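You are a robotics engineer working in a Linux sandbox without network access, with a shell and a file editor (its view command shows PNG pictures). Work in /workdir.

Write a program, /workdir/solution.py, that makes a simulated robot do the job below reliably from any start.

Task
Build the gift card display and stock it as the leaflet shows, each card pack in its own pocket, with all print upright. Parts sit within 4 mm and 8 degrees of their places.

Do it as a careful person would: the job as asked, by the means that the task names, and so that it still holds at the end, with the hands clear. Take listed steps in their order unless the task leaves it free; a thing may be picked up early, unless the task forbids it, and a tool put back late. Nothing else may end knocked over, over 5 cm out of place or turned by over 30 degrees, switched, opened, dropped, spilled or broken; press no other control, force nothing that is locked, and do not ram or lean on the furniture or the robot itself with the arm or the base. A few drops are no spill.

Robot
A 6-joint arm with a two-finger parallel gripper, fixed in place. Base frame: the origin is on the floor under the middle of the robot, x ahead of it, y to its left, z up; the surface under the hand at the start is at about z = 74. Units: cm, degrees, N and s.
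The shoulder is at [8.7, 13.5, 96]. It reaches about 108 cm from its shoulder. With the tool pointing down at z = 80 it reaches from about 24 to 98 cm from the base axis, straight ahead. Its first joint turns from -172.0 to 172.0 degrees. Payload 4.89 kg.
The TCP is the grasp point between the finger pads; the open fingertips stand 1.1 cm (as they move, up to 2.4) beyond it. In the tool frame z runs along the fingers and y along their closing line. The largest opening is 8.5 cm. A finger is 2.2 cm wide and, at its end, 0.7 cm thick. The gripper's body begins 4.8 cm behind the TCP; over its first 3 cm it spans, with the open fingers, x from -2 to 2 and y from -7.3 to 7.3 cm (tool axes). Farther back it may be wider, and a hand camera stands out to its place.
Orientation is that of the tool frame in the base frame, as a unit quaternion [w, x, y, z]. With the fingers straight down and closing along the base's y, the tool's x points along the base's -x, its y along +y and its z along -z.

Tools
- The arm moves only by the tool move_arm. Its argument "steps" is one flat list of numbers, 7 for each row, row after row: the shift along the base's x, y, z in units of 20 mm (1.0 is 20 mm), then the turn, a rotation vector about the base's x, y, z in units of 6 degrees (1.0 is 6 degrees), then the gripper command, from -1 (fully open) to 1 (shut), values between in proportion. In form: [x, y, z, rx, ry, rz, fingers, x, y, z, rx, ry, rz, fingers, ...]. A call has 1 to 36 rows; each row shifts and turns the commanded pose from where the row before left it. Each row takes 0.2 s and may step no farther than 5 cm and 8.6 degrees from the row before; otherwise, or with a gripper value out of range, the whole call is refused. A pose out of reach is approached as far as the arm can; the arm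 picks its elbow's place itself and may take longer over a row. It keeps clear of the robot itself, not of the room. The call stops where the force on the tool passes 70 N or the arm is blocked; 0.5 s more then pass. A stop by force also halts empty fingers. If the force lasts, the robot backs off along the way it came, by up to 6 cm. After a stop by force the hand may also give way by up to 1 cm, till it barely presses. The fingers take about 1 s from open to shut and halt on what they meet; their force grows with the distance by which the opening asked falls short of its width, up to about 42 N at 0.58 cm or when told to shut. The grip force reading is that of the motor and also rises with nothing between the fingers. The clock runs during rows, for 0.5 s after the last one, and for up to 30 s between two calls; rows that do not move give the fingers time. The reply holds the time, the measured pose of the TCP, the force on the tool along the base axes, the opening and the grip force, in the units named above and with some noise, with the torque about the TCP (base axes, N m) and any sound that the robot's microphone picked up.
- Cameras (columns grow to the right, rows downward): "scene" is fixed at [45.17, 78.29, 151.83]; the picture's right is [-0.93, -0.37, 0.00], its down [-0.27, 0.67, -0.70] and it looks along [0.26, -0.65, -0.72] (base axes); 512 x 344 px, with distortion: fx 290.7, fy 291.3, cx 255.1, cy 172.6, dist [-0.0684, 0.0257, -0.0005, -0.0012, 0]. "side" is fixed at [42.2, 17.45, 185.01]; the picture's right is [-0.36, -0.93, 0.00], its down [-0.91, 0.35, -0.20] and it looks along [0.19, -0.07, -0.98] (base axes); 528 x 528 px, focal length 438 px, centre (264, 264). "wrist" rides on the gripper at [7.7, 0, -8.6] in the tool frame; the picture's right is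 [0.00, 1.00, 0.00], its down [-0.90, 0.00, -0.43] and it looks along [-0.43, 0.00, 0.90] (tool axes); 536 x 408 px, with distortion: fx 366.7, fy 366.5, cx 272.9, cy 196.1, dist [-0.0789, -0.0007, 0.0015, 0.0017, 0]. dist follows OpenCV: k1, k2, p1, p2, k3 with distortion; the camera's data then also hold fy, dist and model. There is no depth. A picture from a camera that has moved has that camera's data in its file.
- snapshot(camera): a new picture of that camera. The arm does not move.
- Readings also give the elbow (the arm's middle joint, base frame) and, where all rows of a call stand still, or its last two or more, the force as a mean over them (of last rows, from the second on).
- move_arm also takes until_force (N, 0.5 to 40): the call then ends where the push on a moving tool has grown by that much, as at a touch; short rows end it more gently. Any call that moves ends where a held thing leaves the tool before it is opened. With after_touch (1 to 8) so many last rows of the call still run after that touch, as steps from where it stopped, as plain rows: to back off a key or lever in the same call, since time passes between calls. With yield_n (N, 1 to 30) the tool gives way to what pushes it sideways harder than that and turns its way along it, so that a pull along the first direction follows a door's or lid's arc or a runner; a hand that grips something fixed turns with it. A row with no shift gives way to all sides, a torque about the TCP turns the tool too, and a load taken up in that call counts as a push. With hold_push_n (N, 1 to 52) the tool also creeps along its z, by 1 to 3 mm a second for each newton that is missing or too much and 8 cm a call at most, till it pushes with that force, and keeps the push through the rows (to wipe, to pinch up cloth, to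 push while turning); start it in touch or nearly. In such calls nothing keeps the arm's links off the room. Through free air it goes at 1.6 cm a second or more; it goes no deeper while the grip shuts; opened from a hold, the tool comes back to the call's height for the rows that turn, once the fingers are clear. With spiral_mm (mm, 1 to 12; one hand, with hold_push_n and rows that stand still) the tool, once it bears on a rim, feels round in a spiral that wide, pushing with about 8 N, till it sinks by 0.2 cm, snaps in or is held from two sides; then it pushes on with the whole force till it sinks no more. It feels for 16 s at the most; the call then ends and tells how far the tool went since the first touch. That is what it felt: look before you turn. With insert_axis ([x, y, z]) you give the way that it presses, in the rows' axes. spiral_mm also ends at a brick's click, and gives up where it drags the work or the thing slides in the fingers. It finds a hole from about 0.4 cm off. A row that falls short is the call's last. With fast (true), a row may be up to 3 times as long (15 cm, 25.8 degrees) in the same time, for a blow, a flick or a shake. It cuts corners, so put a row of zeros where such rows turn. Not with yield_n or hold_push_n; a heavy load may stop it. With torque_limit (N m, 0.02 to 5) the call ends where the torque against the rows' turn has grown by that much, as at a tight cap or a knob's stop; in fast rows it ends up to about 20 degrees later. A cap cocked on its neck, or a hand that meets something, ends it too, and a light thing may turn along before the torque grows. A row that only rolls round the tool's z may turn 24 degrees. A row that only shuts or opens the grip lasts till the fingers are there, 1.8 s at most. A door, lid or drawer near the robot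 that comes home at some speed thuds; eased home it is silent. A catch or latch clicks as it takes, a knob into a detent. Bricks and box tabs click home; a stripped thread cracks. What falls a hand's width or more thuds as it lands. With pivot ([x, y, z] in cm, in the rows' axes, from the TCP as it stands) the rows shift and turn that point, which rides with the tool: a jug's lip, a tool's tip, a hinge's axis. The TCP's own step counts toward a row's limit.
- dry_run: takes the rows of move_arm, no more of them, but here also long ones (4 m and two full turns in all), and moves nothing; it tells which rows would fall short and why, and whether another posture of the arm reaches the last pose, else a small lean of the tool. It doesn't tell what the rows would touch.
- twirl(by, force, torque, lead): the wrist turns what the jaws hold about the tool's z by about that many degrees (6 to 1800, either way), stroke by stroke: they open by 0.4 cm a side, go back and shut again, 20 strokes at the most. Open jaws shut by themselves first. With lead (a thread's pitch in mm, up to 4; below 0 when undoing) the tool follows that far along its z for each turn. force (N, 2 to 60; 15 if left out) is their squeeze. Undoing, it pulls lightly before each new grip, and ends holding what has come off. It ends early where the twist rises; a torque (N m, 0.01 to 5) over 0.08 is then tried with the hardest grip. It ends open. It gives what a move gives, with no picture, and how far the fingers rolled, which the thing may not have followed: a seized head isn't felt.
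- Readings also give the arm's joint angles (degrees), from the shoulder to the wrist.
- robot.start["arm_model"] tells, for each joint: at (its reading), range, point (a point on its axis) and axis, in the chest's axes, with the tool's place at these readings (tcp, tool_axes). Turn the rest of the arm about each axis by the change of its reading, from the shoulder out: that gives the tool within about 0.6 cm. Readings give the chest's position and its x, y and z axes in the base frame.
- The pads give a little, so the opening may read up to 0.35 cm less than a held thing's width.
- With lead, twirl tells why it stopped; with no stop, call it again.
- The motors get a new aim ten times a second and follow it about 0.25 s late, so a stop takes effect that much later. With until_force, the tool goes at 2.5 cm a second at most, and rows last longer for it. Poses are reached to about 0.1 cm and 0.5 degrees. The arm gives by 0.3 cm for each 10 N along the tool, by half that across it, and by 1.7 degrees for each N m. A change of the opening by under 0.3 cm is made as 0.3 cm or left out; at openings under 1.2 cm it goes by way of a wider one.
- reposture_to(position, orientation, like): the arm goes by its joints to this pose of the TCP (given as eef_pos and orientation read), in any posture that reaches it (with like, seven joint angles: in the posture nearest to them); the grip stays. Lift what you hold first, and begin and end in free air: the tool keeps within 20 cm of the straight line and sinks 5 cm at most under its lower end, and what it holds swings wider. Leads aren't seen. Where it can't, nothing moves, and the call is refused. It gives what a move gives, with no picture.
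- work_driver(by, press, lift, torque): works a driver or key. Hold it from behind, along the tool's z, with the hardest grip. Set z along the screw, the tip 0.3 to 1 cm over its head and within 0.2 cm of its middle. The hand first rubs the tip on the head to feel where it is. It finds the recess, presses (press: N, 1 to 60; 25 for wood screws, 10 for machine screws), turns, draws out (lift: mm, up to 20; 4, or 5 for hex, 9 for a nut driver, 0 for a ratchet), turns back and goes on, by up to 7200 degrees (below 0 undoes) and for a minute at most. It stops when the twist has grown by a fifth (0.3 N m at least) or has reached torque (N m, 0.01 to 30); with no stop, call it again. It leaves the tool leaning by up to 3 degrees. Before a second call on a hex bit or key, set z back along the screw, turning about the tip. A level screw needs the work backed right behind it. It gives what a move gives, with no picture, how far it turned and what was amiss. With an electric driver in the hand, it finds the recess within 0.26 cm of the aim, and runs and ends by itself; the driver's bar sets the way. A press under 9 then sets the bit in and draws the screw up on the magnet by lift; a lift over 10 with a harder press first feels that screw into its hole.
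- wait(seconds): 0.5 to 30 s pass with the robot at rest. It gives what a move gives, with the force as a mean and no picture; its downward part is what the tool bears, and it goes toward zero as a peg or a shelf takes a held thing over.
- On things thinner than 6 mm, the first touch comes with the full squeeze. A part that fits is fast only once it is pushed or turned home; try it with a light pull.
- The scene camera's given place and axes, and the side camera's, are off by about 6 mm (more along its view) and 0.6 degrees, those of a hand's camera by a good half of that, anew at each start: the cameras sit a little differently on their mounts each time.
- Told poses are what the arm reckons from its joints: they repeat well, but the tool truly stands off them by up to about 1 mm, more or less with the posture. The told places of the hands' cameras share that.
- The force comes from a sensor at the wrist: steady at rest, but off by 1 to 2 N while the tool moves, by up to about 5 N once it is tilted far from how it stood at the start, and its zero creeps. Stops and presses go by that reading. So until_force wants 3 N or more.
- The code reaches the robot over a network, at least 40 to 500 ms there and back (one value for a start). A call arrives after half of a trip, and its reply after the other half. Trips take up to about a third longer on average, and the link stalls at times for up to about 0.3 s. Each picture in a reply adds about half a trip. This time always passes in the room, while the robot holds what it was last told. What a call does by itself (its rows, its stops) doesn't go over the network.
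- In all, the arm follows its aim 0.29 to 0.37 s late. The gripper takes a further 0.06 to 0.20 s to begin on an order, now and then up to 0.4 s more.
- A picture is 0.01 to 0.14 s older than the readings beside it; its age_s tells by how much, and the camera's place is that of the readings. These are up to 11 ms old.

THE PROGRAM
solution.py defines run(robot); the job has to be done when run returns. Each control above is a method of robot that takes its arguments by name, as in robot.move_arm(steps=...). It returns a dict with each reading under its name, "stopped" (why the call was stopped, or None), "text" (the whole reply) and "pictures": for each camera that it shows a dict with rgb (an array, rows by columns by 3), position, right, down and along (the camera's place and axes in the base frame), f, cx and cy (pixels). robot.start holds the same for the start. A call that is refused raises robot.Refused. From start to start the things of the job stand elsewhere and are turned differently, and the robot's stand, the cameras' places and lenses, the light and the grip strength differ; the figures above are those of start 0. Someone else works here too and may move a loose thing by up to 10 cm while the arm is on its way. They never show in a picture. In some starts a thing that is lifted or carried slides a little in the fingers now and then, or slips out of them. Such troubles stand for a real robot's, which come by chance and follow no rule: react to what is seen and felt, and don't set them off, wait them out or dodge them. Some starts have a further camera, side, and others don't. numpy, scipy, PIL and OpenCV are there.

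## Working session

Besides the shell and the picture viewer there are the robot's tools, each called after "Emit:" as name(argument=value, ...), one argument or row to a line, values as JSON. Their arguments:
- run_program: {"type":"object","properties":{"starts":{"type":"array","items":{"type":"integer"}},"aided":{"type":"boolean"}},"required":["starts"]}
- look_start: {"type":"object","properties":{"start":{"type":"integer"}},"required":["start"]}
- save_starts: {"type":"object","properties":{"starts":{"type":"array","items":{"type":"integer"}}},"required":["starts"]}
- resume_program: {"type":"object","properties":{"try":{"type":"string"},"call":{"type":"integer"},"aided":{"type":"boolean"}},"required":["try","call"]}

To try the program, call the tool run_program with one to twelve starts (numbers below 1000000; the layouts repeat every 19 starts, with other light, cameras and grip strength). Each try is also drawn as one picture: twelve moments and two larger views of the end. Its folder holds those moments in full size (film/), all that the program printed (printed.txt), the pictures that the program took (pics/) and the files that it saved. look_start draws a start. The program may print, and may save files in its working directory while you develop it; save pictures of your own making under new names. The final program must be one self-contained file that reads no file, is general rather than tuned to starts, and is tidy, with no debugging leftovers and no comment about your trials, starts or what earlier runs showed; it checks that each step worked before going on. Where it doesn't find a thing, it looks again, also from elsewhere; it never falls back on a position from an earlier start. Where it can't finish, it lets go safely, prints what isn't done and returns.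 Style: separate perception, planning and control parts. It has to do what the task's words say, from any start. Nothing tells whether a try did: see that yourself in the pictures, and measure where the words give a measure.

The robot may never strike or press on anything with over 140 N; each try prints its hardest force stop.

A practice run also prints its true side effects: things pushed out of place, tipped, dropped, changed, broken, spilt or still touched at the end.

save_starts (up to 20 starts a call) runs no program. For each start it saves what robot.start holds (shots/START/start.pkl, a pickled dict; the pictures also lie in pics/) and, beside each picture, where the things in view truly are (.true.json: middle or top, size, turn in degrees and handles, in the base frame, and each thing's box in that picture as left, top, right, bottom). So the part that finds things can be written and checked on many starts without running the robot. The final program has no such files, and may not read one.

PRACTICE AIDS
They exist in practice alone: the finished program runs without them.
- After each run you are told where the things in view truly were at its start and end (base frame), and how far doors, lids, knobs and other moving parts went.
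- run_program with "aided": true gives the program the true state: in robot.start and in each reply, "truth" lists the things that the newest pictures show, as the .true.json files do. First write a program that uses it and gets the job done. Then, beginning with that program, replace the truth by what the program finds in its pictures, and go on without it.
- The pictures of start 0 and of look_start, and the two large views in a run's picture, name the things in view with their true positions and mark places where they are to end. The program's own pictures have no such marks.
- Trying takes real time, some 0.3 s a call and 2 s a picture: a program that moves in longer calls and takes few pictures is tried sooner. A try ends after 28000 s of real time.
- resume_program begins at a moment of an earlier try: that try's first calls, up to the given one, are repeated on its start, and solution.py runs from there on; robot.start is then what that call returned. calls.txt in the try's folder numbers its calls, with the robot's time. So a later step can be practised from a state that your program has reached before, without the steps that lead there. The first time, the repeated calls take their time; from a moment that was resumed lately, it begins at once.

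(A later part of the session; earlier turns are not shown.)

```bash
cd /workdir/dev && cat src/10_geometry.py src/30_hand.py src/40_edges.py
```

```text
"""Builds the gift card display and stocks it as its leaflet shows.

Lengths are in cm and angles in degrees. A pose is a 4 x 4 matrix; a part's own frame has its
origin in the middle of its foot, x along its length, y through its thickness and z up.
"""
import itertools
from dataclasses import dataclass, field, replace
from functools import lru_cache

import cv2
import numpy as np
from scipy.optimize import linear_sum_assignment
from scipy.spatial.transform import Rotation

# ======================================================================================
# Geometry
# ======================================================================================

UP = np.array([0.0, 0.0, 1.0])


def frame(at=(0, 0, 0), turn=(0, 0, 0)):
    """The pose with this origin and this rotation vector."""
    pose = np.eye(4)
    pose[:3, :3] = cv2.Rodrigues(np.radians(np.asarray(turn, float)))[0]
    pose[:3, 3] = at
    return pose


HALF_TURN = frame(turn=180 * UP)


def inverse(pose):
    out = np.eye(4)
    out[:3, :3] = pose[:3, :3].T
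    out[:3, 3] = -pose[:3, :3].T @ pose[:3, 3]
    return out


def carried(pose, points):
    return np.asarray(points, float) @ pose[:3, :3].T + pose[:3, 3]


def shifted(pose, shift):
    out = pose.copy()
    out[:3, 3] += shift
    return out


def turn_of(pose):
    return Rotation.from_matrix(pose[:3, :3]).as_rotvec(degrees=True)


def offset(start, end):
    """Shift and turn from one pose to another, as six numbers in the axes of the first."""
    step = inverse(start) @ end
    return np.concatenate([step[:3, 3], turn_of(step)])


def nudged(pose, step):
    return pose @ frame(step[:3], step[3:])


def unit(vector):
    return vector / (np.linalg.norm(vector, axis=-1, keepdims=True) + 1e-12)


def angle_between(first, second):
    return float(np.degrees(np.arccos(np.clip(unit(first) @ unit(second), -1, 1))))


def wrapped(angle):
    return (angle + 180) % 360 - 180


def heading_of(direction):
    return float(np.degrees(np.arctan2(direction[1], direction[0])))


def grid(*axes):
    return np.array(list(itertools.product(*axes)), float)


# ======================================================================================
# The hand's shape
# ======================================================================================

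FULL_OPENING = 8.5
CAMERA_MOUNT = frame((7.7, 0, -8.67)) @ frame(turn=(0, -25.5, 0)) @ frame(turn=(0, 0, 90))
POINTING_DOWN = frame(turn=(0, 180, 0))


def link_angle(opening):
    return np.arcsin((opening / 2 - 0.49) / 5.715)


def fingertip(opening):
    """How far the fingertips stand beyond the TCP."""
    return 1.1 + 5.5 * (np.cos(link_angle(opening)) - np.cos(link_angle(FULL_OPENING)))


@lru_cache(maxsize=None)
def hand_spheres(opening):
    """Spheres (x, y, z, radius) in the tool frame that fill the gripper and its camera."""
    face, tip = opening / 2, fingertip(opening)
    swing = link_angle(FULL_OPENING) - link_angle(opening) - 0.13
    heel, knuckle = (face + 0.8, tip - 4.45), (face + 2.55, tip - 4.95)
    crank = (3.06 + 3.18 * np.cos(swing), -8.35 + 3.18 * np.sin(swing))
    bars = [((face + 0.35, tip - 0.35), (face + 0.35, tip - 3.5), 6, (-0.75, 0, 0.75), 0.35),
            ((face + 0.9, tip - 1.25), (face + 0.9, tip - 4.4), 7, (-0.4, 0.4), 0.47),
            (heel, knuckle, 4, (-1.2, -0.4, 0.4, 1.2), 0.62),
            (knuckle, crank, 6, (-0.8, 0, 0.8), 0.65),
            (heel, (1.27, -7.7), 6, (-1.3, 0, 1.3), 0.65),
            ((3.06, -8.35), crank, 3, (-0.6, 0.6), 0.8)]
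    spheres = [(x, side * y, z, radius) for start, end, count, columns, radius in bars
               for y, z in np.linspace(start, end, count) for x in columns for side in (-1, 1)]
    spheres += [(0, y, -9.3, 3.1) for y in (-1.2, 1.2)] + [(0, 0, z, 4.3) for z in (-12, -15, -18, -21)]
    spheres += [(8.4, 0, -10.1, 2.3), (6.0, 0, -12.0, 1.3)]
    return np.array(spheres)


# ======================================================================================
# Perception: pictures, and fitting shapes to their edges
# ======================================================================================

@dataclass(eq=False)
class Thing:
    name: str
    shape: Shape
    colour: str
    pose: np.ndarray = None

    @property
    def middle(self):
        return carried(self.pose, self.shape.middle)

    @property
    def level(self):
        """An upright frame in the thing's middle, turned as its length lies."""
        return frame(self.middle, heading_of(self.pose[:3, 0]) * UP)


class WristCamera:
    """Holds how the camera truly sits, as against its told place."""

    def __init__(self):
        self.error = np.eye(4)
        self.calibrated = False


class Picture:
    def __init__(self, data, camera, opening):
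        self.camera, self.opening = camera, round(float(opening), 1)
        self.rgb = np.asarray(data['rgb'], np.float32)
        self.height, self.width = self.rgb.shape[:2]
        axes = np.array([data['right'], data['down'], data['along']], float).T
        self.told = frame(data['position'], Rotation.from_matrix(axes).as_rotvec(degrees=True))
        self.focal = np.array([data['f'], data.get('fy', data['f'])])
        self.centre = np.array([data['cx'], data['cy']])
        self.distortion = data.get('dist', np.zeros(5))
        smooth = cv2.GaussianBlur(self.rgb, (0, 0), 0.6)
        self.slopes = [cv2.Scharr(smooth, cv2.CV_32F, *order, scale=1 / 32) for order in ((1, 0), (0, 1))]
        self.grain = float(np.median(np.linalg.norm(self.slopes[0], axis=2))) + 0.3
        self.cache = {}

    @property
    def pose(self):
        return self.told @ self.camera.error

    @property
    def tool(self):
        return self.told @ inverse(CAMERA_MOUNT)

    def project(self, points):
        """Pixels of points in the base frame; those out of the lens's field land far outside."""
        local = carried(inverse(self.pose), points)
        x, y = (local[..., i] / np.maximum(local[..., 2], 1e-3) for i in (0, 1))
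        square = np.minimum(x * x + y * y, 1.6)
        k1, k2, p1, p2, k3 = self.distortion
        gain = 1 + square * (k1 + square * (k2 + square * k3))
        near = square < 1.6
        column = x * gain + near * (2 * p1 * x * y + p2 * (square + 2 * x * x))
        row = y * gain + near * (p1 * (square + 2 * y * y) + 2 * p2 * x * y)
        return np.clip(np.stack([column, row], -1) * self.focal + self.centre, -9999, 9999)

    def rays(self, pixels):
        """The points that lie 1 cm deep along the pixels' lines of sight."""
        lens = np.array([[self.focal[0], 0, self.centre[0]], [0, self.focal[1], self.centre[1]], [0, 0, 1]])
        flat = cv2.undistortPoints(pixels[:, None].astype(float), lens, np.array(self.distortion, float))[:, 0]
        return carried(self.pose, np.column_stack([flat, np.ones(len(flat))]))

    def free(self):
        """1 where the hand doesn't cover the picture."""
        key = ('free', self.camera.calibrated)
        if key not in self.cache:
            mask = np.ones((self.height, self.width), np.float32)
            spheres = hand_spheres(self.opening)
            centres = carried(self.tool, spheres[:, :3])
            depths = carried(inverse(self.pose), centres)[:, 2]
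            slack = 0.17 if self.camera.calibrated else 0.5
            for pixel, depth, sphere in zip(self.project(centres), depths, spheres):
                if sphere[3] < 1 and depth > 4:
                    radius = self.focal[0] * (1.15 * sphere[3] + slack) / depth
                    cv2.circle(mask, tuple(int(v) for v in pixel), int(radius), 0, -1)
            self.cache[key] = mask
        return self.cache[key]

    def shows(self, pixels, border=4):
        inside = (pixels > border).all(-1) & (pixels < (self.width - border, self.height - border)).all(-1)
        return inside & (sampled(self.free(), pixels) > 0.9)


def sampled(image, pixels):
    """The image's values at an array of pixels, 0 outside."""
    pixels = np.asarray(pixels, np.float32)
    rows = pixels.reshape(len(pixels), int(np.prod(pixels.shape[1:-1])), 2)
    if not len(rows):
        return np.zeros(pixels.shape[:-1] + image.shape[2:], np.float32)
    return cv2.remap(image, rows, None, cv2.INTER_LINEAR).reshape(pixels.shape[:-1] + image.shape[2:])


def entries(eye, points, thing):
    """At what share of the way from the eye to each point the thing is met; inf if it is missed."""
    back = inverse(thing.pose)
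    origin = carried(back, eye)
    rays = carried(back, points) - origin
    rays[np.abs(rays) < 1e-9] = 1e-9

    def met(low, high, ways):
        first, second = (low + 0.012 - origin) / ways, (high - 0.012 - origin) / ways
        entry, leave = np.minimum(first, second).max(1), np.maximum(first, second).min(1)
        return np.where((entry < leave) & (leave > 0), entry, np.inf)

    shares = met(thing.shape.low, thing.shape.high, rays)
    near = np.isfinite(shares)
    if near.any() and len(thing.shape.boxes) > 1:
        shares[near] = np.min([met(low, high, rays[near]) for low, high in thing.shape.boxes], axis=0)
    return shares


def hidden(eye, points, things):
    """Which of the points one of the things hides from the eye."""
    covered = np.zeros(len(points), bool)
    for thing in things:
        covered |= entries(eye, points, thing) < 1
    return covered


class EdgeSight:
    """The edge points of a thing that one picture should show, and the contrast across each."""

    STEP = 0.5

    def __init__(self, picture, thing, others, reach, anchor):
        shape, pose = thing.shape, thing.pose
        points = carried(pose, shape.points)
        pixels = picture.project(points)
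        tangents = picture.project(points + 0.02 * shape.directions @ pose[:3, :3].T) - pixels
        local = carried(inverse(picture.pose), points)
        scale = picture.focal[0] / np.maximum(local[:, 2], 1e-3)
        keep = picture.shows(pixels) & (np.linalg.norm(tangents, axis=1) > 0.02 * 0.15 * scale)
        keep[keep] = ~hidden(picture.pose[:3, 3], points[keep], [thing, *others])
        points, local, pixels, tangents = points[keep], local[keep], pixels[keep], unit(tangents[keep])
        normals = tangents @ np.array([[0, 1], [-1, 0]])
        pull = np.stack([((picture.project(points + 0.01 * axis) - pixels) * normals).sum(1) / 0.01
                         for axis in np.eye(3)], 1)
        in_anchor, in_camera = pull @ anchor[:3, :3], pull @ picture.pose[:3, :3]
        self.by_pose = np.hstack([in_anchor, np.radians(np.cross(carried(inverse(anchor), points), in_anchor))])
        self.by_camera = -np.hstack([in_camera, np.radians(np.cross(local, in_camera))])
        self.pixels, self.normals, self.numbers = pixels, normals, shape.edge_numbers[keep]
        self.outer = self._outer(picture, thing, local[:, 2], pull, points)
        self.weights = self._weights(tangents)
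        self.across = np.arange(-reach, reach + self.STEP / 2, self.STEP)
        self.contrast = self._contrast(picture, tangents)

    @staticmethod
    def _outer(picture, thing, depths, pull, points):
        """Which points lie on the outline, with the background on one side."""
        eye = picture.pose[:3, 3]
        aside = pull / (pull * pull).sum(1, keepdims=True)
        met = [hidden(eye, eye + 3 * (points + 1.5 * side * aside - eye), [thing]) for side in (-1, 1)]
        return met[0] != met[1]

    def _weights(self, tangents):
        """Points of one edge count as a few; inner edges that crowd another count little."""
        gaps = self.pixels[None] - self.pixels[:, None]
        beside = np.abs((gaps * self.normals[:, None]).sum(2)) < 3
        along = np.abs((gaps * tangents[:, None]).sum(2)) < 14
        rival = (np.abs(tangents @ tangents.T) > 0.95) & (self.numbers[None] != self.numbers[:, None])
        crowded = (beside & along & rival).any(1) & ~self.outer
        counts = np.bincount(self.numbers, minlength=1)[self.numbers]
        return np.where(crowded, 0.03, 1.0) * np.minimum(1, 2.5 / np.sqrt(counts))

    def _contrast(self, picture, tangents):
        spots = self.pixels[:, None] + self.across[None, :, None] * self.normals[:, None]
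        slope_x, slope_y = (sum(sampled(slope, spots + tap * tangents[:, None]) for tap in (-2, -1, 0, 1, 2)) / 5
                            for slope in picture.slopes)
        normal, tangent = (((slope_x * way[:, None, :1] + slope_y * way[:, None, 1:]) ** 2).sum(2)
                           for way in (self.normals, tangents))
        return np.sqrt(np.maximum(normal - tangent, 0)) * picture.shows(spots) / picture.grain

    def nearest_edges(self, reach):
        """For each point, the pixels to the picture's best edge nearby, and that edge's contrast."""
        before, at, after = self.contrast[:, :-2], self.contrast[:, 1:-1], self.contrast[:, 2:]
        places = self.across[1:-1]
        merit = np.where((at > before) & (at >= after), np.sqrt(at), 0) * np.exp(-(places / reach) ** 2)
        rows, best = np.arange(len(at)), merit.argmax(1)
        before, at, after = before[rows, best], at[rows, best], after[rows, best]
        fraction = 0.5 * (before - after) / np.minimum(before - 2 * at + after, -1e-6)
        return places[best] + self.STEP * np.clip(fraction, -1, 1), np.where(merit[rows, best] > 0, at, 0)


@dataclass
class Fit:
    """How the things must move to match the pictures, the share and the weight of the edges that then agree."""
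    motion: np.ndarray
    support: float
    evidence: float
    expected: float


def search_edges(sights, spread):
    """The step within the spread that lays the most points on edges."""
    contrast = np.vstack([sight.contrast for sight in sights]).astype(np.float32)
    weights = np.concatenate([sight.weights for sight in sights])
    used = np.flatnonzero(weights > 0.1)
    used = used[::max(1, len(used) // 300)]
    if len(used) < 6:
        return np.zeros(6)
    strength = contrast[used] / (contrast[used] + 4)
    moves = (np.vstack([sight.by_pose for sight in sights])[used] / EdgeSight.STEP).astype(np.float32)
    weights, width = weights[used] / weights[used].sum(), strength.shape[1]
    random = np.random.default_rng(0)
    trials = random.uniform(-1, 1, (3000, 6)) * random.uniform(0.3, 1, (3000, 1)) * spread
    trials[0] = 0
    for blur, kept, scatter in ((2.0, 30, 0.12), (1.2, 12, 0.05), (0.7, 5, 0.02), (0.4, 1, 0)):
        soft = cv2.GaussianBlur(cv2.dilate(strength, np.ones((1, 2 * round(blur) + 1))), (0, 1), 2 * blur)
        columns = np.clip(np.rint(trials.astype(np.float32) @ moves.T).astype(int) + width // 2, 0, width - 1)
        scores = soft[np.arange(len(used)), columns] @ weights - 0.015 * ((trials / spread) ** 2).sum(1)
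        best = trials[np.argsort(-scores)[:kept]]
        around = np.repeat(best, 1200 // kept, 0)
        trials = np.vstack([best, around + scatter * spread * random.normal(size=around.shape)])
    return best[0]


def edge_equations(sights, reach):
    """Pixel misses of all edge points, how far each is to be trusted, and the weights that agree and in all."""
    misses, contrast = (np.concatenate(parts) for parts in zip(*(s.nearest_edges(reach) for s in sights)))
    weights = np.concatenate([sight.weights for sight in sights])
    trust = weights * contrast ** 2 / (contrast ** 2 + 16) / (1 + (2.5 * misses / reach) ** 2) ** 2 / 0.5 ** 2
    return misses, trust, weights @ ((np.abs(misses) < 1.0) & (contrast > 2.5)), weights.sum()


def fit_edges(pictures, things, anchor, spread, others=()):
    """Fits things that move as one; their poses are good to the spread, a shift and a turn in the anchor's axes."""
    spread, total = np.asarray(spread, float), np.zeros(6)

    def sights(reach):
        moved = nudged(anchor, total)
        trials = [replace(thing, pose=moved @ inverse(anchor) @ thing.pose) for thing in things]
        return [EdgeSight(picture, trial, [*others, *(other for other in trials if other is not trial)], reach, moved)
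                for picture in pictures for trial in trials]

    glimpses = sights(1)
    counts = np.reshape([len(sight.pixels) for sight in glimpses], (len(pictures), -1)).sum(1)
    pictures = [picture for picture, count in zip(pictures, counts) if count > 5]
    if not pictures:
        return Fit(np.eye(4), 0, 0, 0)
    moves = np.vstack([sight.by_pose for sight in glimpses]) * spread
    reach = int(np.clip(np.percentile(np.linalg.norm(moves, axis=1), 90), 3, 70)) + 3
    for share in (1, 0.3) if reach > 16 else (1,):
        total += search_edges(sights(int(share * reach)), share * spread)
    for reach in (3.0, 2.0, 1.5, 1.5):
        current = sights(4)
        misses, trust, agreeing, expected = edge_equations(current, reach)
        slopes = np.vstack([sight.by_pose for sight in current])
        knowledge = slopes.T @ (slopes * trust[:, None]) + np.diag(4 / spread ** 2)
        total += np.linalg.solve(knowledge, slopes.T @ (trust * misses) - 4 * total / spread ** 2)
    return Fit(nudged(anchor, total) @ inverse(anchor), agreeing / (expected + 2), agreeing, expected)


def calibrate(camera, pictures, base):
    """Finds how the camera sits and where the base stands from views all round it."""
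    choices = []
    for pose in (base.pose, base.pose @ HALF_TURN):
        fits = [fit_edges([picture], [replace(base, pose=pose)], pose, (1.5, 1.5, 1.2, 1, 1, 4)) for picture in pictures]
        views = [(picture, fit.motion @ pose) for picture, fit in zip(pictures, fits) if fit.support > 0.45]
        choices.append((sum(fit.evidence for fit in fits), pose, views))
    _, base.pose, views = max(choices, key=lambda choice: choice[0])
    if len(views) < 4:
        return False
    spread, total = np.array([0.5] * 6 + [1.0, 1.0, 0.3, 0.03, 0.03, 3.0]), np.zeros(12)
    for reach in (None, 3.0, 2.0, 1.5, 1.5):
        if reach is None:
            sights = [EdgeSight(picture, replace(base, pose=pose), [], 1, pose) for picture, pose in views]
            misses = np.concatenate([sight.by_pose @ offset(base.pose, pose) for sight, (_, pose) in zip(sights, views)])
            trust = np.concatenate([sight.weights for sight in sights])
        else:
            sights = [EdgeSight(picture, base, [], 4, base.pose) for picture, _ in views]
            misses, trust, agreeing, expected = edge_equations(sights, reach)
        slopes = np.vstack([np.hstack([sight.by_camera, sight.by_pose]) for sight in sights])
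        knowledge = slopes.T @ (slopes * trust[:, None]) + np.diag(1 / spread ** 2)
        step = np.linalg.solve(knowledge, slopes.T @ (trust * misses) - total / spread ** 2)
        total += step
        camera.error, base.pose = nudged(camera.error, step[:6]), nudged(base.pose, step[6:])
    camera.calibrated = agreeing > 0.5 * expected
    return camera.calibrated
```

```bash
cd /workdir/dev && cat src/50_finder.py src/55_scene.py src/60_kinematics.py; cat lib.py
```

```text
# ======================================================================================
# Perception: finding things by their colour
# ======================================================================================

HUES = {'red': (2, 9), 'coral': (13, 8), 'orange': (21, 9), 'yellow': (38, 11), 'green': (133, 30),
        'blue': (224, 20), 'purple': (271, 22), 'pink': (334, 16)}
TABLE_AREA = ((16.0, 122.0), (-76.0, 70.0))


def balanced(picture):
    """Hue, saturation and value of the picture, with the grey table as the unit of colour."""
    if 'balanced' not in picture.cache:
        pixels = picture.project(grid(np.arange(30, 100, 1.0), np.arange(-60, 55, 1.0), [TABLE_HEIGHT]))
        colours = sampled(picture.rgb, pixels[picture.shows(pixels)])
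        greys = colours[colours.min(1) > 0.72 * colours.max(1)]
        if len(greys) < 50:
            greys = picture.rgb[picture.free() > 0]
        dull = greys[greys.sum(1) <= np.percentile(greys.sum(1), 85)]
        picture.cache['balanced'] = cv2.cvtColor(picture.rgb / np.median(dull, axis=0), cv2.COLOR_RGB2HSV)
    return picture.cache['balanced']


def likeness(picture, colour):
    """How much each pixel looks like the colour, from 0 to 1."""
    if colour not in picture.cache:
        hue, saturation, value = np.moveaxis(balanced(picture), 2, 0)
        if colour == 'white':
            image = np.clip((value - 1.15) / 0.4, 0, 1) * np.clip((0.3 - saturation) / 0.1, 0, 1)
            size = 2 * int(1.3 * picture.focal[0] / max(picture.pose[2, 3] - TABLE_HEIGHT, 12)) + 1
            image = cv2.morphologyEx(image, cv2.MORPH_CLOSE, cv2.getStructuringElement(cv2.MORPH_ELLIPSE, (size, size)))
        else:
            middle, width = HUES[colour]
            image = np.exp(-(wrapped(hue - middle) / width) ** 4) * np.clip((saturation - 0.15) / 0.15, 0, 1)
            image = cv2.morphologyEx(image * (value > 0.2), cv2.MORPH_CLOSE, np.ones((5, 5)))
        picture.cache[colour] = image.astype(np.float32)
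    return picture.cache[colour]


def blind_depths(picture, colour, known):
    """For each pixel, the depth behind which the known things leave nothing to learn of the colour."""
    small = (picture.height // 4, picture.width // 4)
    points = picture.rays(grid(np.arange(small[0]), np.arange(small[1]))[:, ::-1] * 4 + 1.5)
    depths = np.full(len(points), 1e3, np.float32)
    for thing in known:
        met = entries(picture.pose[:3, 3], points, thing)
        alike = thing.colour == colour or thing.shape is LEAFLET
        depths = np.minimum(depths, np.where(alike & np.isfinite(met), 0, met + 1).astype(np.float32))
    depths = cv2.erode(depths.reshape(small), np.ones((3, 3)))
    return cv2.resize(depths, (picture.width, picture.height), interpolation=cv2.INTER_NEAREST) * picture.free()


@dataclass
class Pattern:
    """A pose of rest over the table's origin, and the probes that tell it.

    A probe is a colour, a height, spots in x and y, and a weight: below 0 where the colour must be absent.
    """
    rest: np.ndarray
    probes: list
    symmetric: bool


@lru_cache(maxsize=None)
def resting_pattern(shape, colour, tilt=(0, 0, 0), raised=0.0):
    rest = frame(turn=tilt)
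    corners = carried(rest, shape.skin)
    low, high = corners.min(0), corners.max(0)
    rest[:3, 3] = -(low[0] + high[0]) / 2, -(low[1] + high[1]) / 2, raised - low[2]
    tall, reach = high[2] - low[2], (high - low)[:2] / 2 + 1.6
    spots = grid(*(np.arange(-extent // 0.25, extent // 0.25 + 1) * 0.25 for extent in reach))
    heights = raised + np.linspace(tall - 0.2, 0.3 + 3 * raised, 1 if shape is SHELF or tall < 3 else 4)
    random, probes = np.random.default_rng(0), []
    for height in np.roll(heights, len(heights) // 2):
        gaps = shape.gaps(carried(inverse(rest), np.column_stack([spots, np.full(len(spots), height)])))
        for chosen, weight in ((gaps < 0.16, 1.0), ((gaps > 0.7) & (gaps < 1.5), -0.6)):
            probes.append((colour, height, random.permutation(spots[chosen])[:90], weight / len(heights)))
    return Pattern(rest, probes, shape is not SIDE)


def leaflet_pattern():
    """The leaflet's blue drawings, the white paper between them and the bare table at its foot."""
    rows = [('white', 5.0, [(-19, -15), (-4, 4), (16, 19)], 0.3), ('blue', 5.0, [(-19, -15), (-4, 4), (16, 19)], -0.2),
            ('blue', 7.3, [(6, 14)], 0.2), ('blue', 1.6, [(6, 14)], 0.2), ('blue', 21.4, [(-18, -12.5)], 0.15),
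            ('white', 11.0, [(11, 19)], 0.15), ('white', 5.0, [(-24, -22), (22, 24)], -0.2)]
    probes = [('white', 0.0, grid(np.arange(-20, 20.0), [-2.5, -1.5]), -0.2)]
    for colour, rise, stretches, weight in reversed(rows):
        points = carried(LEAFLET_REST, grid(np.concatenate([np.arange(*part, 0.5) for part in stretches]), [0], [rise]))
        probes.insert(0, (colour, points[0, 2], points[:, :2], weight))
    return Pattern(LEAFLET_REST, probes, False)


class Scan:
    """How likely a colour is at each spot over the table, by what all the pictures show there."""

    CELL, MARGIN = 0.5, 70

    def __init__(self, pictures, known, area=TABLE_AREA):
        self.pictures, self.known = pictures, known
        self.xs, self.ys = (np.arange(low, high, self.CELL) for low, high in area)
        self.blind, self.layers = {}, {}

    def layer(self, colour, height):
        if colour not in self.blind:
            self.blind[colour] = [blind_depths(picture, colour, self.known) for picture in self.pictures]
        if (colour, height) not in self.layers:
            points = np.stack(np.broadcast_arrays(self.xs[:, None], self.ys, TABLE_HEIGHT + height), -1)
            total, count = np.full(points.shape[:2], 0.05), 0.25
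            for picture, blind in zip(self.pictures, self.blind[colour]):
                pixels = picture.project(points)
                seen = sampled(blind, pixels) > np.maximum((points - picture.pose[:3, 3]) @ picture.pose[:3, 2], 1)
                total, count = total + seen * sampled(likeness(picture, colour), pixels), count + seen
            self.layers[colour, height] = np.pad((total / count).astype(np.float32), self.MARGIN)
        return self.layers[colour, height]

    def guesses(self, pattern, count=3):
        """The best (score, pose) pairs for the pattern, placed anywhere and turned in any way."""
        margin, first = self.MARGIN, self.layer(*pattern.probes[0][:2])
        likely = cv2.dilate(first, np.ones((11, 11) if pattern.rest is LEAFLET_REST else (5, 5))) > 0.4
        cells = np.flatnonzero(np.pad(likely[margin:-margin, margin:-margin], margin))
        cells = cells[::1 + len(cells) // 6000]
        yaws, stride = np.arange(-180, 180, 5), first.shape[1]
        scores = np.zeros((len(yaws), len(cells)), np.float32)
        for colour, height, spots, weight in pattern.probes:
            layer = self.layer(colour, height).ravel()
            for row, yaw in enumerate(yaws):
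                steps = np.rint(spots @ frame(turn=yaw * UP)[:2, :2].T / self.CELL).astype(int) @ (stride, 1)
                scores[row] += weight * layer[cells[:, None] + steps].mean(1)
        places = np.column_stack([self.xs[cells // stride - margin], self.ys[cells % stride - margin]])
        found = []
        while len(found) < count and scores.size and scores.max() > 0.12:
            row, cell = np.unravel_index(scores.argmax(), scores.shape)
            pose = frame((*places[cell], TABLE_HEIGHT), yaws[row] * UP) @ pattern.rest
            found.append((float(scores[row, cell]), pose))
            turned = np.abs(wrapped(yaws - yaws[row]))
            alike = (np.minimum(turned, 180 - turned) if pattern.symmetric else turned) < 12
            scores[np.ix_(alike, np.linalg.norm(places - places[cell], axis=1) < 2.0)] = 0
        return found


# ======================================================================================
# Perception: what stands where
# ======================================================================================

PACK_COLOURS = ('red', 'orange', 'green', 'blue', 'purple', 'pink')
RACKS = {SIDE: (SIDE_RACK, 2.5), HEADER: (SIGN_RACK, 2.1), STRIP: (SIGN_RACK, 2.1)}


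class Scene:
    """The things on the table; a thing's pose is None while it isn't known."""

    SURE = 0.5

    def __init__(self):
        self.camera = WristCamera()
        self.base, self.leaflet = Thing('base', BASE, 'blue'), Thing('leaflet', LEAFLET, 'white')
        self.parts = [Thing('header', HEADER, 'blue'), Thing('strip', STRIP, 'coral')]
        self.parts += [Thing('side', SIDE, 'yellow') for _ in range(2)]
        self.parts += [Thing('shelf', SHELF, 'white') for _ in range(3)]
        self.parts += [Thing(f'{colour} pack', PACK, colour) for colour in PACK_COLOURS]
        self.racks = []

    def known(self, *but):
        return [thing for thing in [self.base, self.leaflet, *self.racks, *self.parts]
                if thing.pose is not None and thing not in but]

    def missing(self):
        return [thing for thing in [self.leaflet, *self.parts] if thing.pose is None]

    def sketch(self, pictures):
        """Places the base and the leaflet by colour alone, as the camera isn't calibrated yet."""
        for thing, pattern in ((self.base, resting_pattern(BASE, 'blue')), (self.leaflet, leaflet_pattern())):
            guesses = Scan(pictures, self.known(thing)).guesses(pattern, 1)
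            thing.pose = guesses[0][1] if guesses and guesses[0][0] > 0.55 else None

    def guesses(self, thing, scan):
        """Poses that the thing may have."""
        if thing.shape is LEAFLET:
            return [pose for _, pose in scan.guesses(leaflet_pattern(), 2)]
        raised = RACK_FLOOR if thing.shape in RACKS else 0.0
        scored = scan.guesses(resting_pattern(thing.shape, thing.colour, raised=raised), 4)
        poses = [pose for score, pose in scored if score > max(0.25, 0.75 * scored[0][0])]
        if thing.shape is SIDE:
            poses += [other.pose @ frame((0, way * 2 * RACKS[SIDE][1], 0)) for other in self.known(thing)
                      if other.shape is SIDE for way in (-1, 1)]
        return poses

    def find(self, thing, pictures, area=TABLE_AREA):
        """Searches the pictures for the thing, and notes its pose if its edges bear it out."""
        others, best = self.known(thing), (self.SURE, None)
        solid = [other for other in others if other not in self.racks]
        for pose in self.guesses(thing, Scan(pictures, others, area)):
            trial = replace(thing, pose=pose)
            lean = 2.0 if thing.shape in RACKS or thing.shape is LEAFLET else 0.1
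            fit = fit_edges(pictures, [trial], trial.level, (1.4, 1.4, 0.1, lean, 0.1, 8), others)
            if fit.support > best[0] and clearance(skin_spheres(thing.shape, fit.motion @ pose), solid) > -0.3:
                best = fit.support, fit.motion @ pose
        thing.pose = best[1]
        return thing.pose is not None

    def refit(self, thing, pictures, spread):
        """Improves a known thing's pose; tells whether the pictures show it about there."""
        fit = fit_edges(pictures, [thing], thing.level, spread, self.known(thing))
        if fit.support > self.SURE:
            thing.pose = fit.motion @ thing.pose
        return fit.support > self.SURE

    def note_racks(self):
        """The racks stand under the pairs of parts that they hold."""
        for shape in (SIDE_RACK, SIGN_RACK):
            pair = [part for part in self.parts if part.shape in RACKS and RACKS[part.shape][0] is shape]
            feet = np.mean([part.pose[:2, 3] for part in pair], axis=0)
            pose = frame((*feet, TABLE_HEIGHT), heading_of(pair[0].pose[:3, 0]) * UP)
            self.racks.append(Thing('rack', shape, 'white', pose))

    def read_plan(self, pictures):
        """The pack colour of each pocket in the leaflet's plan, by (row, side); None if unclear."""
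        pockets = list(itertools.product(range(len(NOTCHES)), (-1, 1)))
        votes = np.zeros((len(pockets), len(PACK_COLOURS)))
        for number, (row, side) in enumerate(pockets):
            drawn = grid(side * POCKET_X + np.linspace(-3, 3, 9), [SIDE_Y + NOTCHES[row][0]]) * PLAN_SCALE + PLAN_MIDDLE
            points = carried(self.leaflet.pose, np.insert(drawn, 1, -0.2, axis=1))
            seen = 1.0
            for picture in pictures:
                pixels = picture.project(points)
                pixels = pixels[picture.shows(pixels) & ~hidden(picture.pose[:3, 3], points, self.known())]
                votes[number] += [sampled(likeness(picture, colour), pixels).sum() for colour in PACK_COLOURS]
                seen += len(pixels)
            votes[number] /= seen
        rows, columns = linear_sum_assignment(-votes)
        if np.sort(votes[rows, columns])[1] < 0.3:
            return None
        return {pockets[row]: PACK_COLOURS[column] for row, column in zip(rows, columns)}

    def hold_in(self, picture, part):
        """Refits a part that may have slid between the fingers; tells whether it is seen there."""
        pads = picture.tool @ frame((0, 0, fingertip(picture.opening) - 1))
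        fit = fit_edges([picture], [part], pads, (0.6, 0.2, 0.8, 1.2, 6, 1.2), self.known(part))
        if fit.support > self.SURE:
            part.pose = fit.motion @ part.pose
        return fit.support > self.SURE

    def register(self, picture, display, reach=0.4):
        """Shifts the display as a whole to where this picture shows it; tells whether it does."""
        fit = fit_edges([picture], display, self.base.level, (reach, reach, 0.1, 0.1, 0.1, 2 * reach), self.known(*display))
        if fit.support > self.SURE:
            for thing in display:
                thing.pose = fit.motion @ thing.pose
        return fit.support > self.SURE


# ======================================================================================
# Planning: reach, clearance and routes
# ======================================================================================

class Kinematics:
    """The arm's joints for a tool pose, in the elbow-up posture that it starts in."""

    LEAST_BEND = 13.0

    def __init__(self, start):
        model = start['arm_model']
        joints = [i for i, axis in enumerate(model['axis']) if np.linalg.norm(axis) > 0.5]
        points = np.array(model['point'], float)[joints] + start['chest position']
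        across = np.array(model['axis'][joints[1]], float)
        tcp, along = np.array(model['tcp']) + start['chest position'], np.array(model['tool_axes'][2])
        self.hand = (tcp - points[4]) @ along
        wrist = tcp - self.hand * along
        self.origin = np.array([points[0, 0], points[0, 1], points[1, 2]])
        self.aside = (wrist - self.origin) @ across
        self.upper, self.fore, self.link = (np.linalg.norm(np.cross(end - start, across)) for start, end in
                                            ((points[1], points[2]), (points[2], points[3]), (points[3], wrist)))
        self.limits = np.array(model['range'], float)[joints] + (5, -5)
        self.limits[2, 0] = self.LEAST_BEND

    def posture(self, tool):
        """Joint angles and spheres that fill the links, or None where the pose is out of reach."""
        along = tool[:3, 2]
        wrist = tool[:3, 3] - self.hand * along - self.origin
        radius = np.hypot(wrist[0], wrist[1])
        if radius < self.aside + 8:
            return None
        heading = np.arctan2(wrist[1], wrist[0]) - np.arcsin(self.aside / radius)
        ahead = np.array([np.cos(heading), np.sin(heading), 0])
        across = np.array([-ahead[1], ahead[0], 0])
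        forward, rise = along @ ahead, along[2]
        link = unit(forward * UP - rise * ahead)
        fore_end = wrist - self.link * link - self.aside * across
        cosine = (fore_end @ fore_end - self.upper ** 2 - self.fore ** 2) / (2 * self.upper * self.fore)
        if abs(cosine) > 1 or abs(along @ across) > 0.96:
            return None
        bend = np.arccos(cosine)
        lean = np.arctan2(fore_end @ ahead, fore_end[2]) - np.arctan2(self.fore * np.sin(bend),
                                                                      self.upper + self.fore * cosine)
        angles = np.degrees([heading, lean, bend, lean + bend + np.pi / 2 - np.arctan2(link @ ahead, link[2]),
                             np.arccos(along @ across), np.arctan2(tool[:3, 1] @ link, -tool[:3, 0] @ link)])
        if (angles < self.limits[:, 0]).any() or (angles > self.limits[:, 1]).any():
            return None
        elbow = self.upper * (np.sin(lean) * ahead + np.cos(lean) * UP)
        side = self.aside * across
        centres = np.vstack([np.linspace(elbow / 2, elbow, 5) + side, np.linspace(elbow, fore_end, 9),
                             np.linspace(fore_end + side / 2, fore_end + side, 2), [wrist - 5 * link, wrist]])
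        return angles, np.hstack([centres + self.origin, np.full((len(centres), 1), 6.2)])

    def reaches(self, *tools):
        return all(self.posture(tool) is not None for tool in tools)

    def attitude(self, tool):
        """The tool's tilt from straight down, and its spin counted as the wrist would wind it."""
        axis = np.cross(-UP, tool[:3, 2])
        tilt = unit(axis) * angle_between(-UP, tool[:3, 2])
        level = frame(turn=-tilt) @ tool @ POINTING_DOWN
        spin = np.degrees(np.arctan2(level[1, 0], level[0, 0]))
        posture = self.posture(tool)
        unwound = posture[0][0] - posture[0][5] if posture else np.degrees(np.arctan2(tool[1, 3], tool[0, 3]))
        return np.append(tilt, unwound + wrapped(spin - unwound))

    def between(self, start, end, shares):
        """Poses along the straight way from one pose to another."""
        first, last = self.attitude(start), self.attitude(end)
        poses = []
        for share in shares:
            attitude = first + share * (last - first)
            place = start[:3, 3] + share * (end[:3, 3] - start[:3, 3])
            poses.append(frame(place, attitude[:3]) @ frame(turn=attitude[3] * UP) @ POINTING_DOWN)
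        return poses

    def span(self, start, end, shift, turn):
        """How many steps of this shift and turn lie between two poses."""
        change = self.attitude(end) - self.attitude(start)
        return max(np.linalg.norm(end[:3, 3] - start[:3, 3]) / shift,
                   (np.linalg.norm(change[:3]) + abs(change[3])) / turn)


def placed(pose, spheres):
    return np.hstack([carried(pose, spheres[:, :3]), spheres[:, 3:]])


def skin_spheres(shape, pose):
    return np.hstack([carried(pose, shape.skin), np.zeros((len(shape.skin), 1))])


def clearance(spheres, things, enough=6.0):
    """The least distance from the spheres to the things, capped at what is enough."""
    least = enough
    for thing in things:
        shape = thing.shape
        local = carried(inverse(thing.pose), spheres[:, :3])
        rough = np.linalg.norm(np.maximum(np.abs(local - shape.middle) - shape.size / 2, 0), axis=1)
        near = rough - spheres[:, 3] < least
        if near.any():
            least = min(least, (shape.gaps(local[near]) - spheres[near, 3]).min())
    return least


def lowest(spheres):
    return (spheres[:, 2] - spheres[:, 3]).min()


class Router:
    """Finds ways for the hand, and what it holds, that keep clear of the known things."""

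    HEADROOM = 7.0

    def __init__(self, kinematics):
        self.kinematics = kinematics

    def room(self, tools, body, things, headroom=0.0):
        """The least clearance of arm and body over these poses; far below zero if out of reach."""
        postures = [self.kinematics.posture(tool) for tool in tools]
        if any(posture is None for posture in postures):
            return -99.0
        if len(tools) > 1 and np.abs(np.diff([angles for angles, _ in postures], axis=0)).max() > 60:
            return -99.0
        spheres = np.vstack([placed(tool, body) for tool in tools] + [links for _, links in postures])
        return min(clearance(spheres, things), lowest(spheres) - TABLE_HEIGHT - headroom)

    def room_along(self, start, end, body, things, headroom=0.0):
        count = int(self.kinematics.span(start, end, 1.5, 7.0)) + 2
        return self.room(self.kinematics.between(start, end, np.linspace(0, 1, count)), body, things, headroom)

    def raised(self, tool, body, level, pull):
        """The pose that has the body's lowest point at the level, drawn toward the robot if need be."""
        high = shifted(tool, UP * max(0.0, level - lowest(placed(tool, body))))
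        inward = unit((self.kinematics.origin - tool[:3, 3]) * (1, 1, 0))
        for distance in np.arange(pull, pull + 30, 1.5):
            if self.kinematics.reaches(shifted(high, distance * inward)):
                return shifted(high, distance * inward)
        return None

    def route(self, start, goal, body, things):
        """Waypoints up from the start, across and down to the goal, or None."""
        if not self.kinematics.reaches(goal):
            return None
        needs = [min(1.0, self.room([tool], body, things) - 0.1) for tool in (start, goal)]
        if self.kinematics.span(start, goal, 6, 25) < 1 and self.room_along(start, goal, body, things) > min(needs):
            return [goal]
        for margin in (2.5, 1.2):
            for pull in (0, 8, 16):
                for level in TABLE_HEIGHT + self.HEADROOM + np.array([0.1, 3, 6, 9, 12, 15, 19, 24]):
                    first, last = (self.raised(tool, body, level, pull) for tool in (start, goal))
                    if first is None or last is None:
                        continue
                    legs = [(first, last, margin, self.HEADROOM - margin - 1), (last, goal, needs[1], 0),
                            (start, first, needs[0], 0)]
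                    if all(self.room_along(a, b, body, things, headroom) > need for a, b, need, headroom in legs):
                        return [first, last, goal]
        return None


def viewpoint(target, distance, heading, slant):
    """The tool pose whose camera sees the target along the heading, at a slant from straight down."""
    tool = frame(turn=heading * UP) @ frame(turn=(0, 25.5 - slant, 0)) @ POINTING_DOWN
    camera = tool @ CAMERA_MOUNT
    return shifted(tool, np.asarray(target) - distance * camera[:3, 2] - camera[:3, 3])


import glob,sys,types,pickle,numpy as np,cv2
src=''.join(open(f).read() for f in sorted(glob.glob('/workdir/dev/src/*.py')))
open('/workdir/dev/sol.py','w').write(src)
from sol import *
import sol
np.set_printoptions(precision=3,suppress=True,linewidth=170)
def from_truth(t):
    return frame((t['centre'][0],t['centre'][1],t['foot_top_z'][0]),(0,0,t['yaw']))
def draw(pic,things,others=(),sc=2,flip=True):
    im=np.clip(pic.rgb[...,::-1]*(0.6+0.4*pic.free()[...,None])+60*(1-pic.free()[...,None]),0,255).astype(np.uint8)
    im=cv2.resize(im,None,fx=sc,fy=sc,interpolation=cv2.INTER_CUBIC)
    for th in things:
        s=EdgeSight(pic,th,[o for o in others if o is not th],4,th.pose)
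        if not len(s.pixels): continue
        m,c=s.nearest_edges(1.5)
        for p,mm,cc,w in zip(s.pixels,m,c,s.weights):
            col=(0,255,0) if abs(mm)<1 and cc>2.5 else (0,0,255)
            if w<0.1: col=(255,128,0)
            cv2.circle(im,tuple(int(round(v)) for v in ((p+0.5)*sc-0.5)*8),10,col,-1,cv2.LINE_AA,3)
    return np.ascontiguousarray(im[::-1,::-1]) if flip else im
def tile(ims,n=2,path='/workdir/view/a.png'):
    ims=list(ims)
    while len(ims)%n: ims.append(ims[0]*0)
    cv2.imwrite(path,np.vstack([np.hstack(ims[i:i+n]) for i in range(0,len(ims),n)]))
SH={'stepped side':SIDE,'card shelf':SHELF,'orange strip':STRIP,'header sign':HEADER,'display base':BASE,'side rack':SIDE_RACK,'sign rack':SIGN_RACK,'leaflet':LEAFLET}
def truth_things(truths):
    th={}
    for tr in truths:
        for t in tr or []: th[(t['name'],tuple(t['centre']))]=t
    out=[]
    for t in th.values():
        sh=SH.get(t['name'],PACK); pose=from_truth(t)
        if sh is LEAFLET: pose=frame((*t['centre'][:2],74),(0,0,t['yaw']))@frame((0,-9.55,0))@LEAFLET_REST
        out.append(Thing(t['name'],sh,'',pose))
    return out
def surveys():
    for f in sorted(glob.glob('/workdir/runs/*/survey.pkl')):
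        S=pickle.load(open(f,'rb')); cam=WristCamera()
        yield int(f.split('start')[1].split('/')[0]),cam,[Picture(s[1],cam,s[5]) for s in S],truth_things([s[2] for s in S])
CO={'stepped side':'yellow','card shelf':'white','orange strip':'coral','header sign':'blue','display base':'blue','leaflet':'white'}
def err(pose,T,name,shape):
    best=None
    for t in T:
        if t.name!=name: continue
        o=offset(t.pose,pose)
        if shape is not SIDE and abs(o[5])>90: o=offset(t.pose,pose@frame(turn=(0,0,180)))
        if best is None or np.linalg.norm(o[:3])<np.linalg.norm(best[:3]): best=o
    return best
```

```bash
cd /workdir && ls runs/008_start20; tail -n +25 runs/008_start26/log.txt | cut -c1-220
```

```text
calls.txt
film
film.png
log.txt
pics
printed.txt
rec.pkl
solution.py
  #25 move_arm 19r  t=49.0 p=[46.55, -2.91, 93.86] F=[0.2, 0.4, 0.2] T=[0.01, 0.07, 0.04] w=8.53 g=0.0 
  #26 snap 12
transfer: side tips [-1.65  0.   -7.9   0.    0.    0.  ] roll 0 open 2.8 back 4.0 | hover 2.5 rel 0.0 back 4.0 (0.1s)
  #27 move_arm 20r  t=76.0 p=[68.82, -32.2, 93.05] F=[-0.3, 0.4, -0.2] T=[-0.06, -0.03, 0.0] w=8.53 g=0.1 
  #28 snap 13
    fit sidex1 [-0.03  0.01  0.07 -0.28 -0.01 -0.02] sup 0.94 of 140
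  #29 move_arm 2r  t=78.0 p=[68.82, -32.19, 93.05] F=[-0.2, 0.4, -0.2] T=[-0.07, -0.02, 0.0] w=2.85 g=0.0 
  #30 move_arm 4r  t=79.6 p=[68.84, -32.19, 89.08] F=[0.1, 0.5, -0.3] T=[-0.09, 0.03, 0.01] w=2.85 g=0.0 
  #31 move_arm 8r 8 t=81.9 p=[68.85, -32.2, 85.07] F=[0.0, 0.4, 0.1] T=[-0.06, -0.01, 0.01] w=2.85 g=0.1 
  #32 move_arm 2r  t=83.6 p=[68.85, -32.2, 85.08] F=[-0.1, 0.4, 0.4] T=[-0.08, 0.0, 0.0] w=0.8 g=41.8 
  #33 move_arm 8r  t=85.9 p=[68.84, -32.19, 87.5] F=[0.1, 0.5, -1.1] T=[-0.07, 0.01, -0.01] w=0.8 g=42.0 
take: hold [ -1.74   0.02 -10.46  -0.34   0.12  -0.25] (26.5s)
  #34 move_arm 27r  t=92.0 p=[64.9, 7.03, 88.57] F=[0.0, 0.8, -0.3] T=[-0.11, -0.01, 0.01] w=0.8 g=41.4 
  #35 snap 14
    fit sidex1 [ 0.04 -0.05 -0.02 -0.44 -0.26 -0.29] sup 0.97 of 77
    fit basex1 [-0.   -0.03 -0.    0.    0.   -0.03] sup 0.92 of 22
measure: part-seat [ 0.    0.04  3.42  0.58 -0.33  0.36] (0.9s)
  #36 move_arm 5r  t=93.8 p=[64.9, 7.03, 87.84] F=[0.1, 0.8, -0.3] T=[-0.12, 0.0, 0.01] w=0.8 g=41.7 
  #37 snap 15
    fit sidex1 [-0.   -0.    0.    0.03  0.01  0.02] sup 0.97 of 77
    fit basex1 [ 0.01 -0.01  0.01 -0.    0.01  0.1 ] sup 0.93 of 27
measure: part-seat [-0.01 -0.02  2.67  0.15 -0.01  0.23] (0.8s)
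  #38 move_arm 1r  t=94.9 p=[64.91, 7.04, 88.01] F=[0.0, 0.5, -0.9] T=[-0.08, -0.01, 0.0] w=0.8 g=41.8 
  #39 move_arm 10r 12 t=97.6 p=[64.93, 7.01, 85.28] F=[2.2, 1.7, 1.8] T=[0.01, -0.04, -0.1] w=0.8 g=41.9 
  #40 snap 16
    fit sidex1 [ 0.01  0.   -0.02  0.04  0.32  0.08] sup 0.96 of 75
    fit basex1 [0.   0.02 0.   0.   0.   0.08] sup 0.92 of 23
measure: part-seat [-0.   -0.01  0.14  0.3   0.04 -0.11] (1.4s)
  #41 move_arm 2r  t=99.0 p=[64.84, 7.08, 85.18] F=[-0.1, 0.2, 0.0] T=[-0.03, 0.0, 0.01] w=1.52 g=0.1 
  #42 move_arm 8r  t=101.3 p=[64.85, 7.06, 89.2] F=[0.2, 0.5, 0.2] T=[-0.07, 0.03, -0.01] w=1.52 g=0.1 
  #43 move_arm 5r  t=103.0 p=[64.85, 7.03, 91.86] F=[0.2, 0.8, -0.2] T=[-0.13, 0.03, 0.0] w=1.52 g=0.0 
  #44 move_arm 2r  t=105.1 p=[64.85, 7.03, 91.85] F=[-0.3, 0.8, -0.3] T=[-0.12, -0.05, 0.0] w=8.53 g=0.1 
put: ok (25.2s)
  #45 move_arm 8r  t=107.5 p=[48.85, 2.0, 97.97] F=[0.5, 1.0, 0.6] T=[-0.09, 0.09, -0.01] w=8.53 g=0.0 
  #46 snap 17
    fit basex1 [-0.02  0.02 -0.03 -0.01  0.   -0.11] sup 0.86 of 141
    fit sidex1 [-0.06  0.    0.12  0.05 -0.15 -0.08] sup 0.82 of 133
check: == left side [-0.04  0.01  0.12  0.05 -0.15 -0.08] (2.6s)
transfer: side tips [-1.65  0.   -7.9   0.    0.    0.  ] roll 0 open 2.8 back 4.0 | hover 2.5 rel 0.0 back 4.0 (0.1s)
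  #47 move_arm 20r  t=112.5 p=[73.52, -33.93, 93.0] F=[-0.2, 0.2, 0.1] T=[-0.05, -0.02, -0.01] w=8.53 g=0.2 
  #48 snap 18
    fit sidex1 [-0.02  0.02  0.05 -0.14 -0.01 -0.09] sup 0.87 of 140
  #49 move_arm 2r  t=114.5 p=[73.52, -33.92, 93.02] F=[-0.2, 0.7, 0.1] T=[-0.1, -0.01, 0.0] w=2.75 g=0.0 
  #50 move_arm 4r  t=116.0 p=[73.58, -33.88, 89.07] F=[0.2, 0.7, 0.0] T=[-0.1, 0.02, 0.0] w=2.75 g=0.0 
  #51 move_arm 9r 8 t=118.5 p=[73.58, -33.9, 85.15] F=[-0.1, 0.5, 0.2] T=[-0.08, -0.01, 0.01] w=2.75 g=0.1 
  #52 move_arm 2r  t=120.2 p=[73.58, -33.9, 85.15] F=[0.0, 0.6, 0.5] T=[-0.08, 0.01, 0.0] w=0.8 g=41.8 
  #53 move_arm 8r  t=122.5 p=[73.58, -33.91, 87.54] F=[-0.1, 0.7, -1.3] T=[-0.1, -0.01, 0.0] w=0.8 g=41.4 
take: hold [ -1.74   0.04 -10.53  -0.08   0.14  -0.45] (13.8s)
  #54 move_arm 27r  t=128.7 p=[64.77, -13.21, 88.63] F=[-0.2, 0.8, -0.7] T=[-0.12, -0.02, 0.01] w=0.8 g=41.4 
  #55 snap 19
    fit sidex1 [ 0.04 -0.03 -0.   -0.07 -0.25 -0.38] sup 0.96 of 78
    fit basex2 [ 0.02 -0.02  0.01 -0.    0.    0.03] sup 0.85 of 30
measure: part-seat [-0.18 -0.11  3.41  0.08  0.01  0.48] (0.7s)
  #56 move_arm 5r  t=130.5 p=[64.81, -13.23, 87.9] F=[-0.1, 0.5, -0.3] T=[-0.07, 0.0, 0.0] w=0.8 g=41.9 
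  #57 snap 20
    fit sidex1 [ 0.01  0.   -0.02 -0.05  0.18 -0.07] sup 0.97 of 76
    fit basex2 [-0.01  0.03 -0.   -0.    0.    0.03] sup 0.84 of 31
measure: part-seat [-0.24 -0.1   2.71  0.15  0.18  0.51] (0.6s)
  #58 move_arm 1r  t=131.7 p=[64.89, -13.3, 88.1] F=[-0.4, 0.6, -0.6] T=[-0.1, -0.05, 0.0] w=0.8 g=42.3 
  #59 move_arm 10r 12 t=133.8 p=[65.0, -13.21, 87.02] F=[-0.3, 1.0, 0.5] T=[-0.07, 0.02, -0.01] w=0.8 g=41.5 stopped in row 8: the force on the tool changed by as much as was asked; the commanded pose now lies on the row
  #60 snap 21
    fit sidex1 [-0.   -0.   -0.02 -0.03  0.47 -0.04] sup 0.91 of 78
    fit basex2 [-0.01 -0.02  0.01 -0.    0.   -0.02] sup 0.83 of 30
measure: part-seat [-0.06 -0.07  1.84  0.18  0.65  0.54] (0.6s)
put TROUBLE the right side did not go in
```

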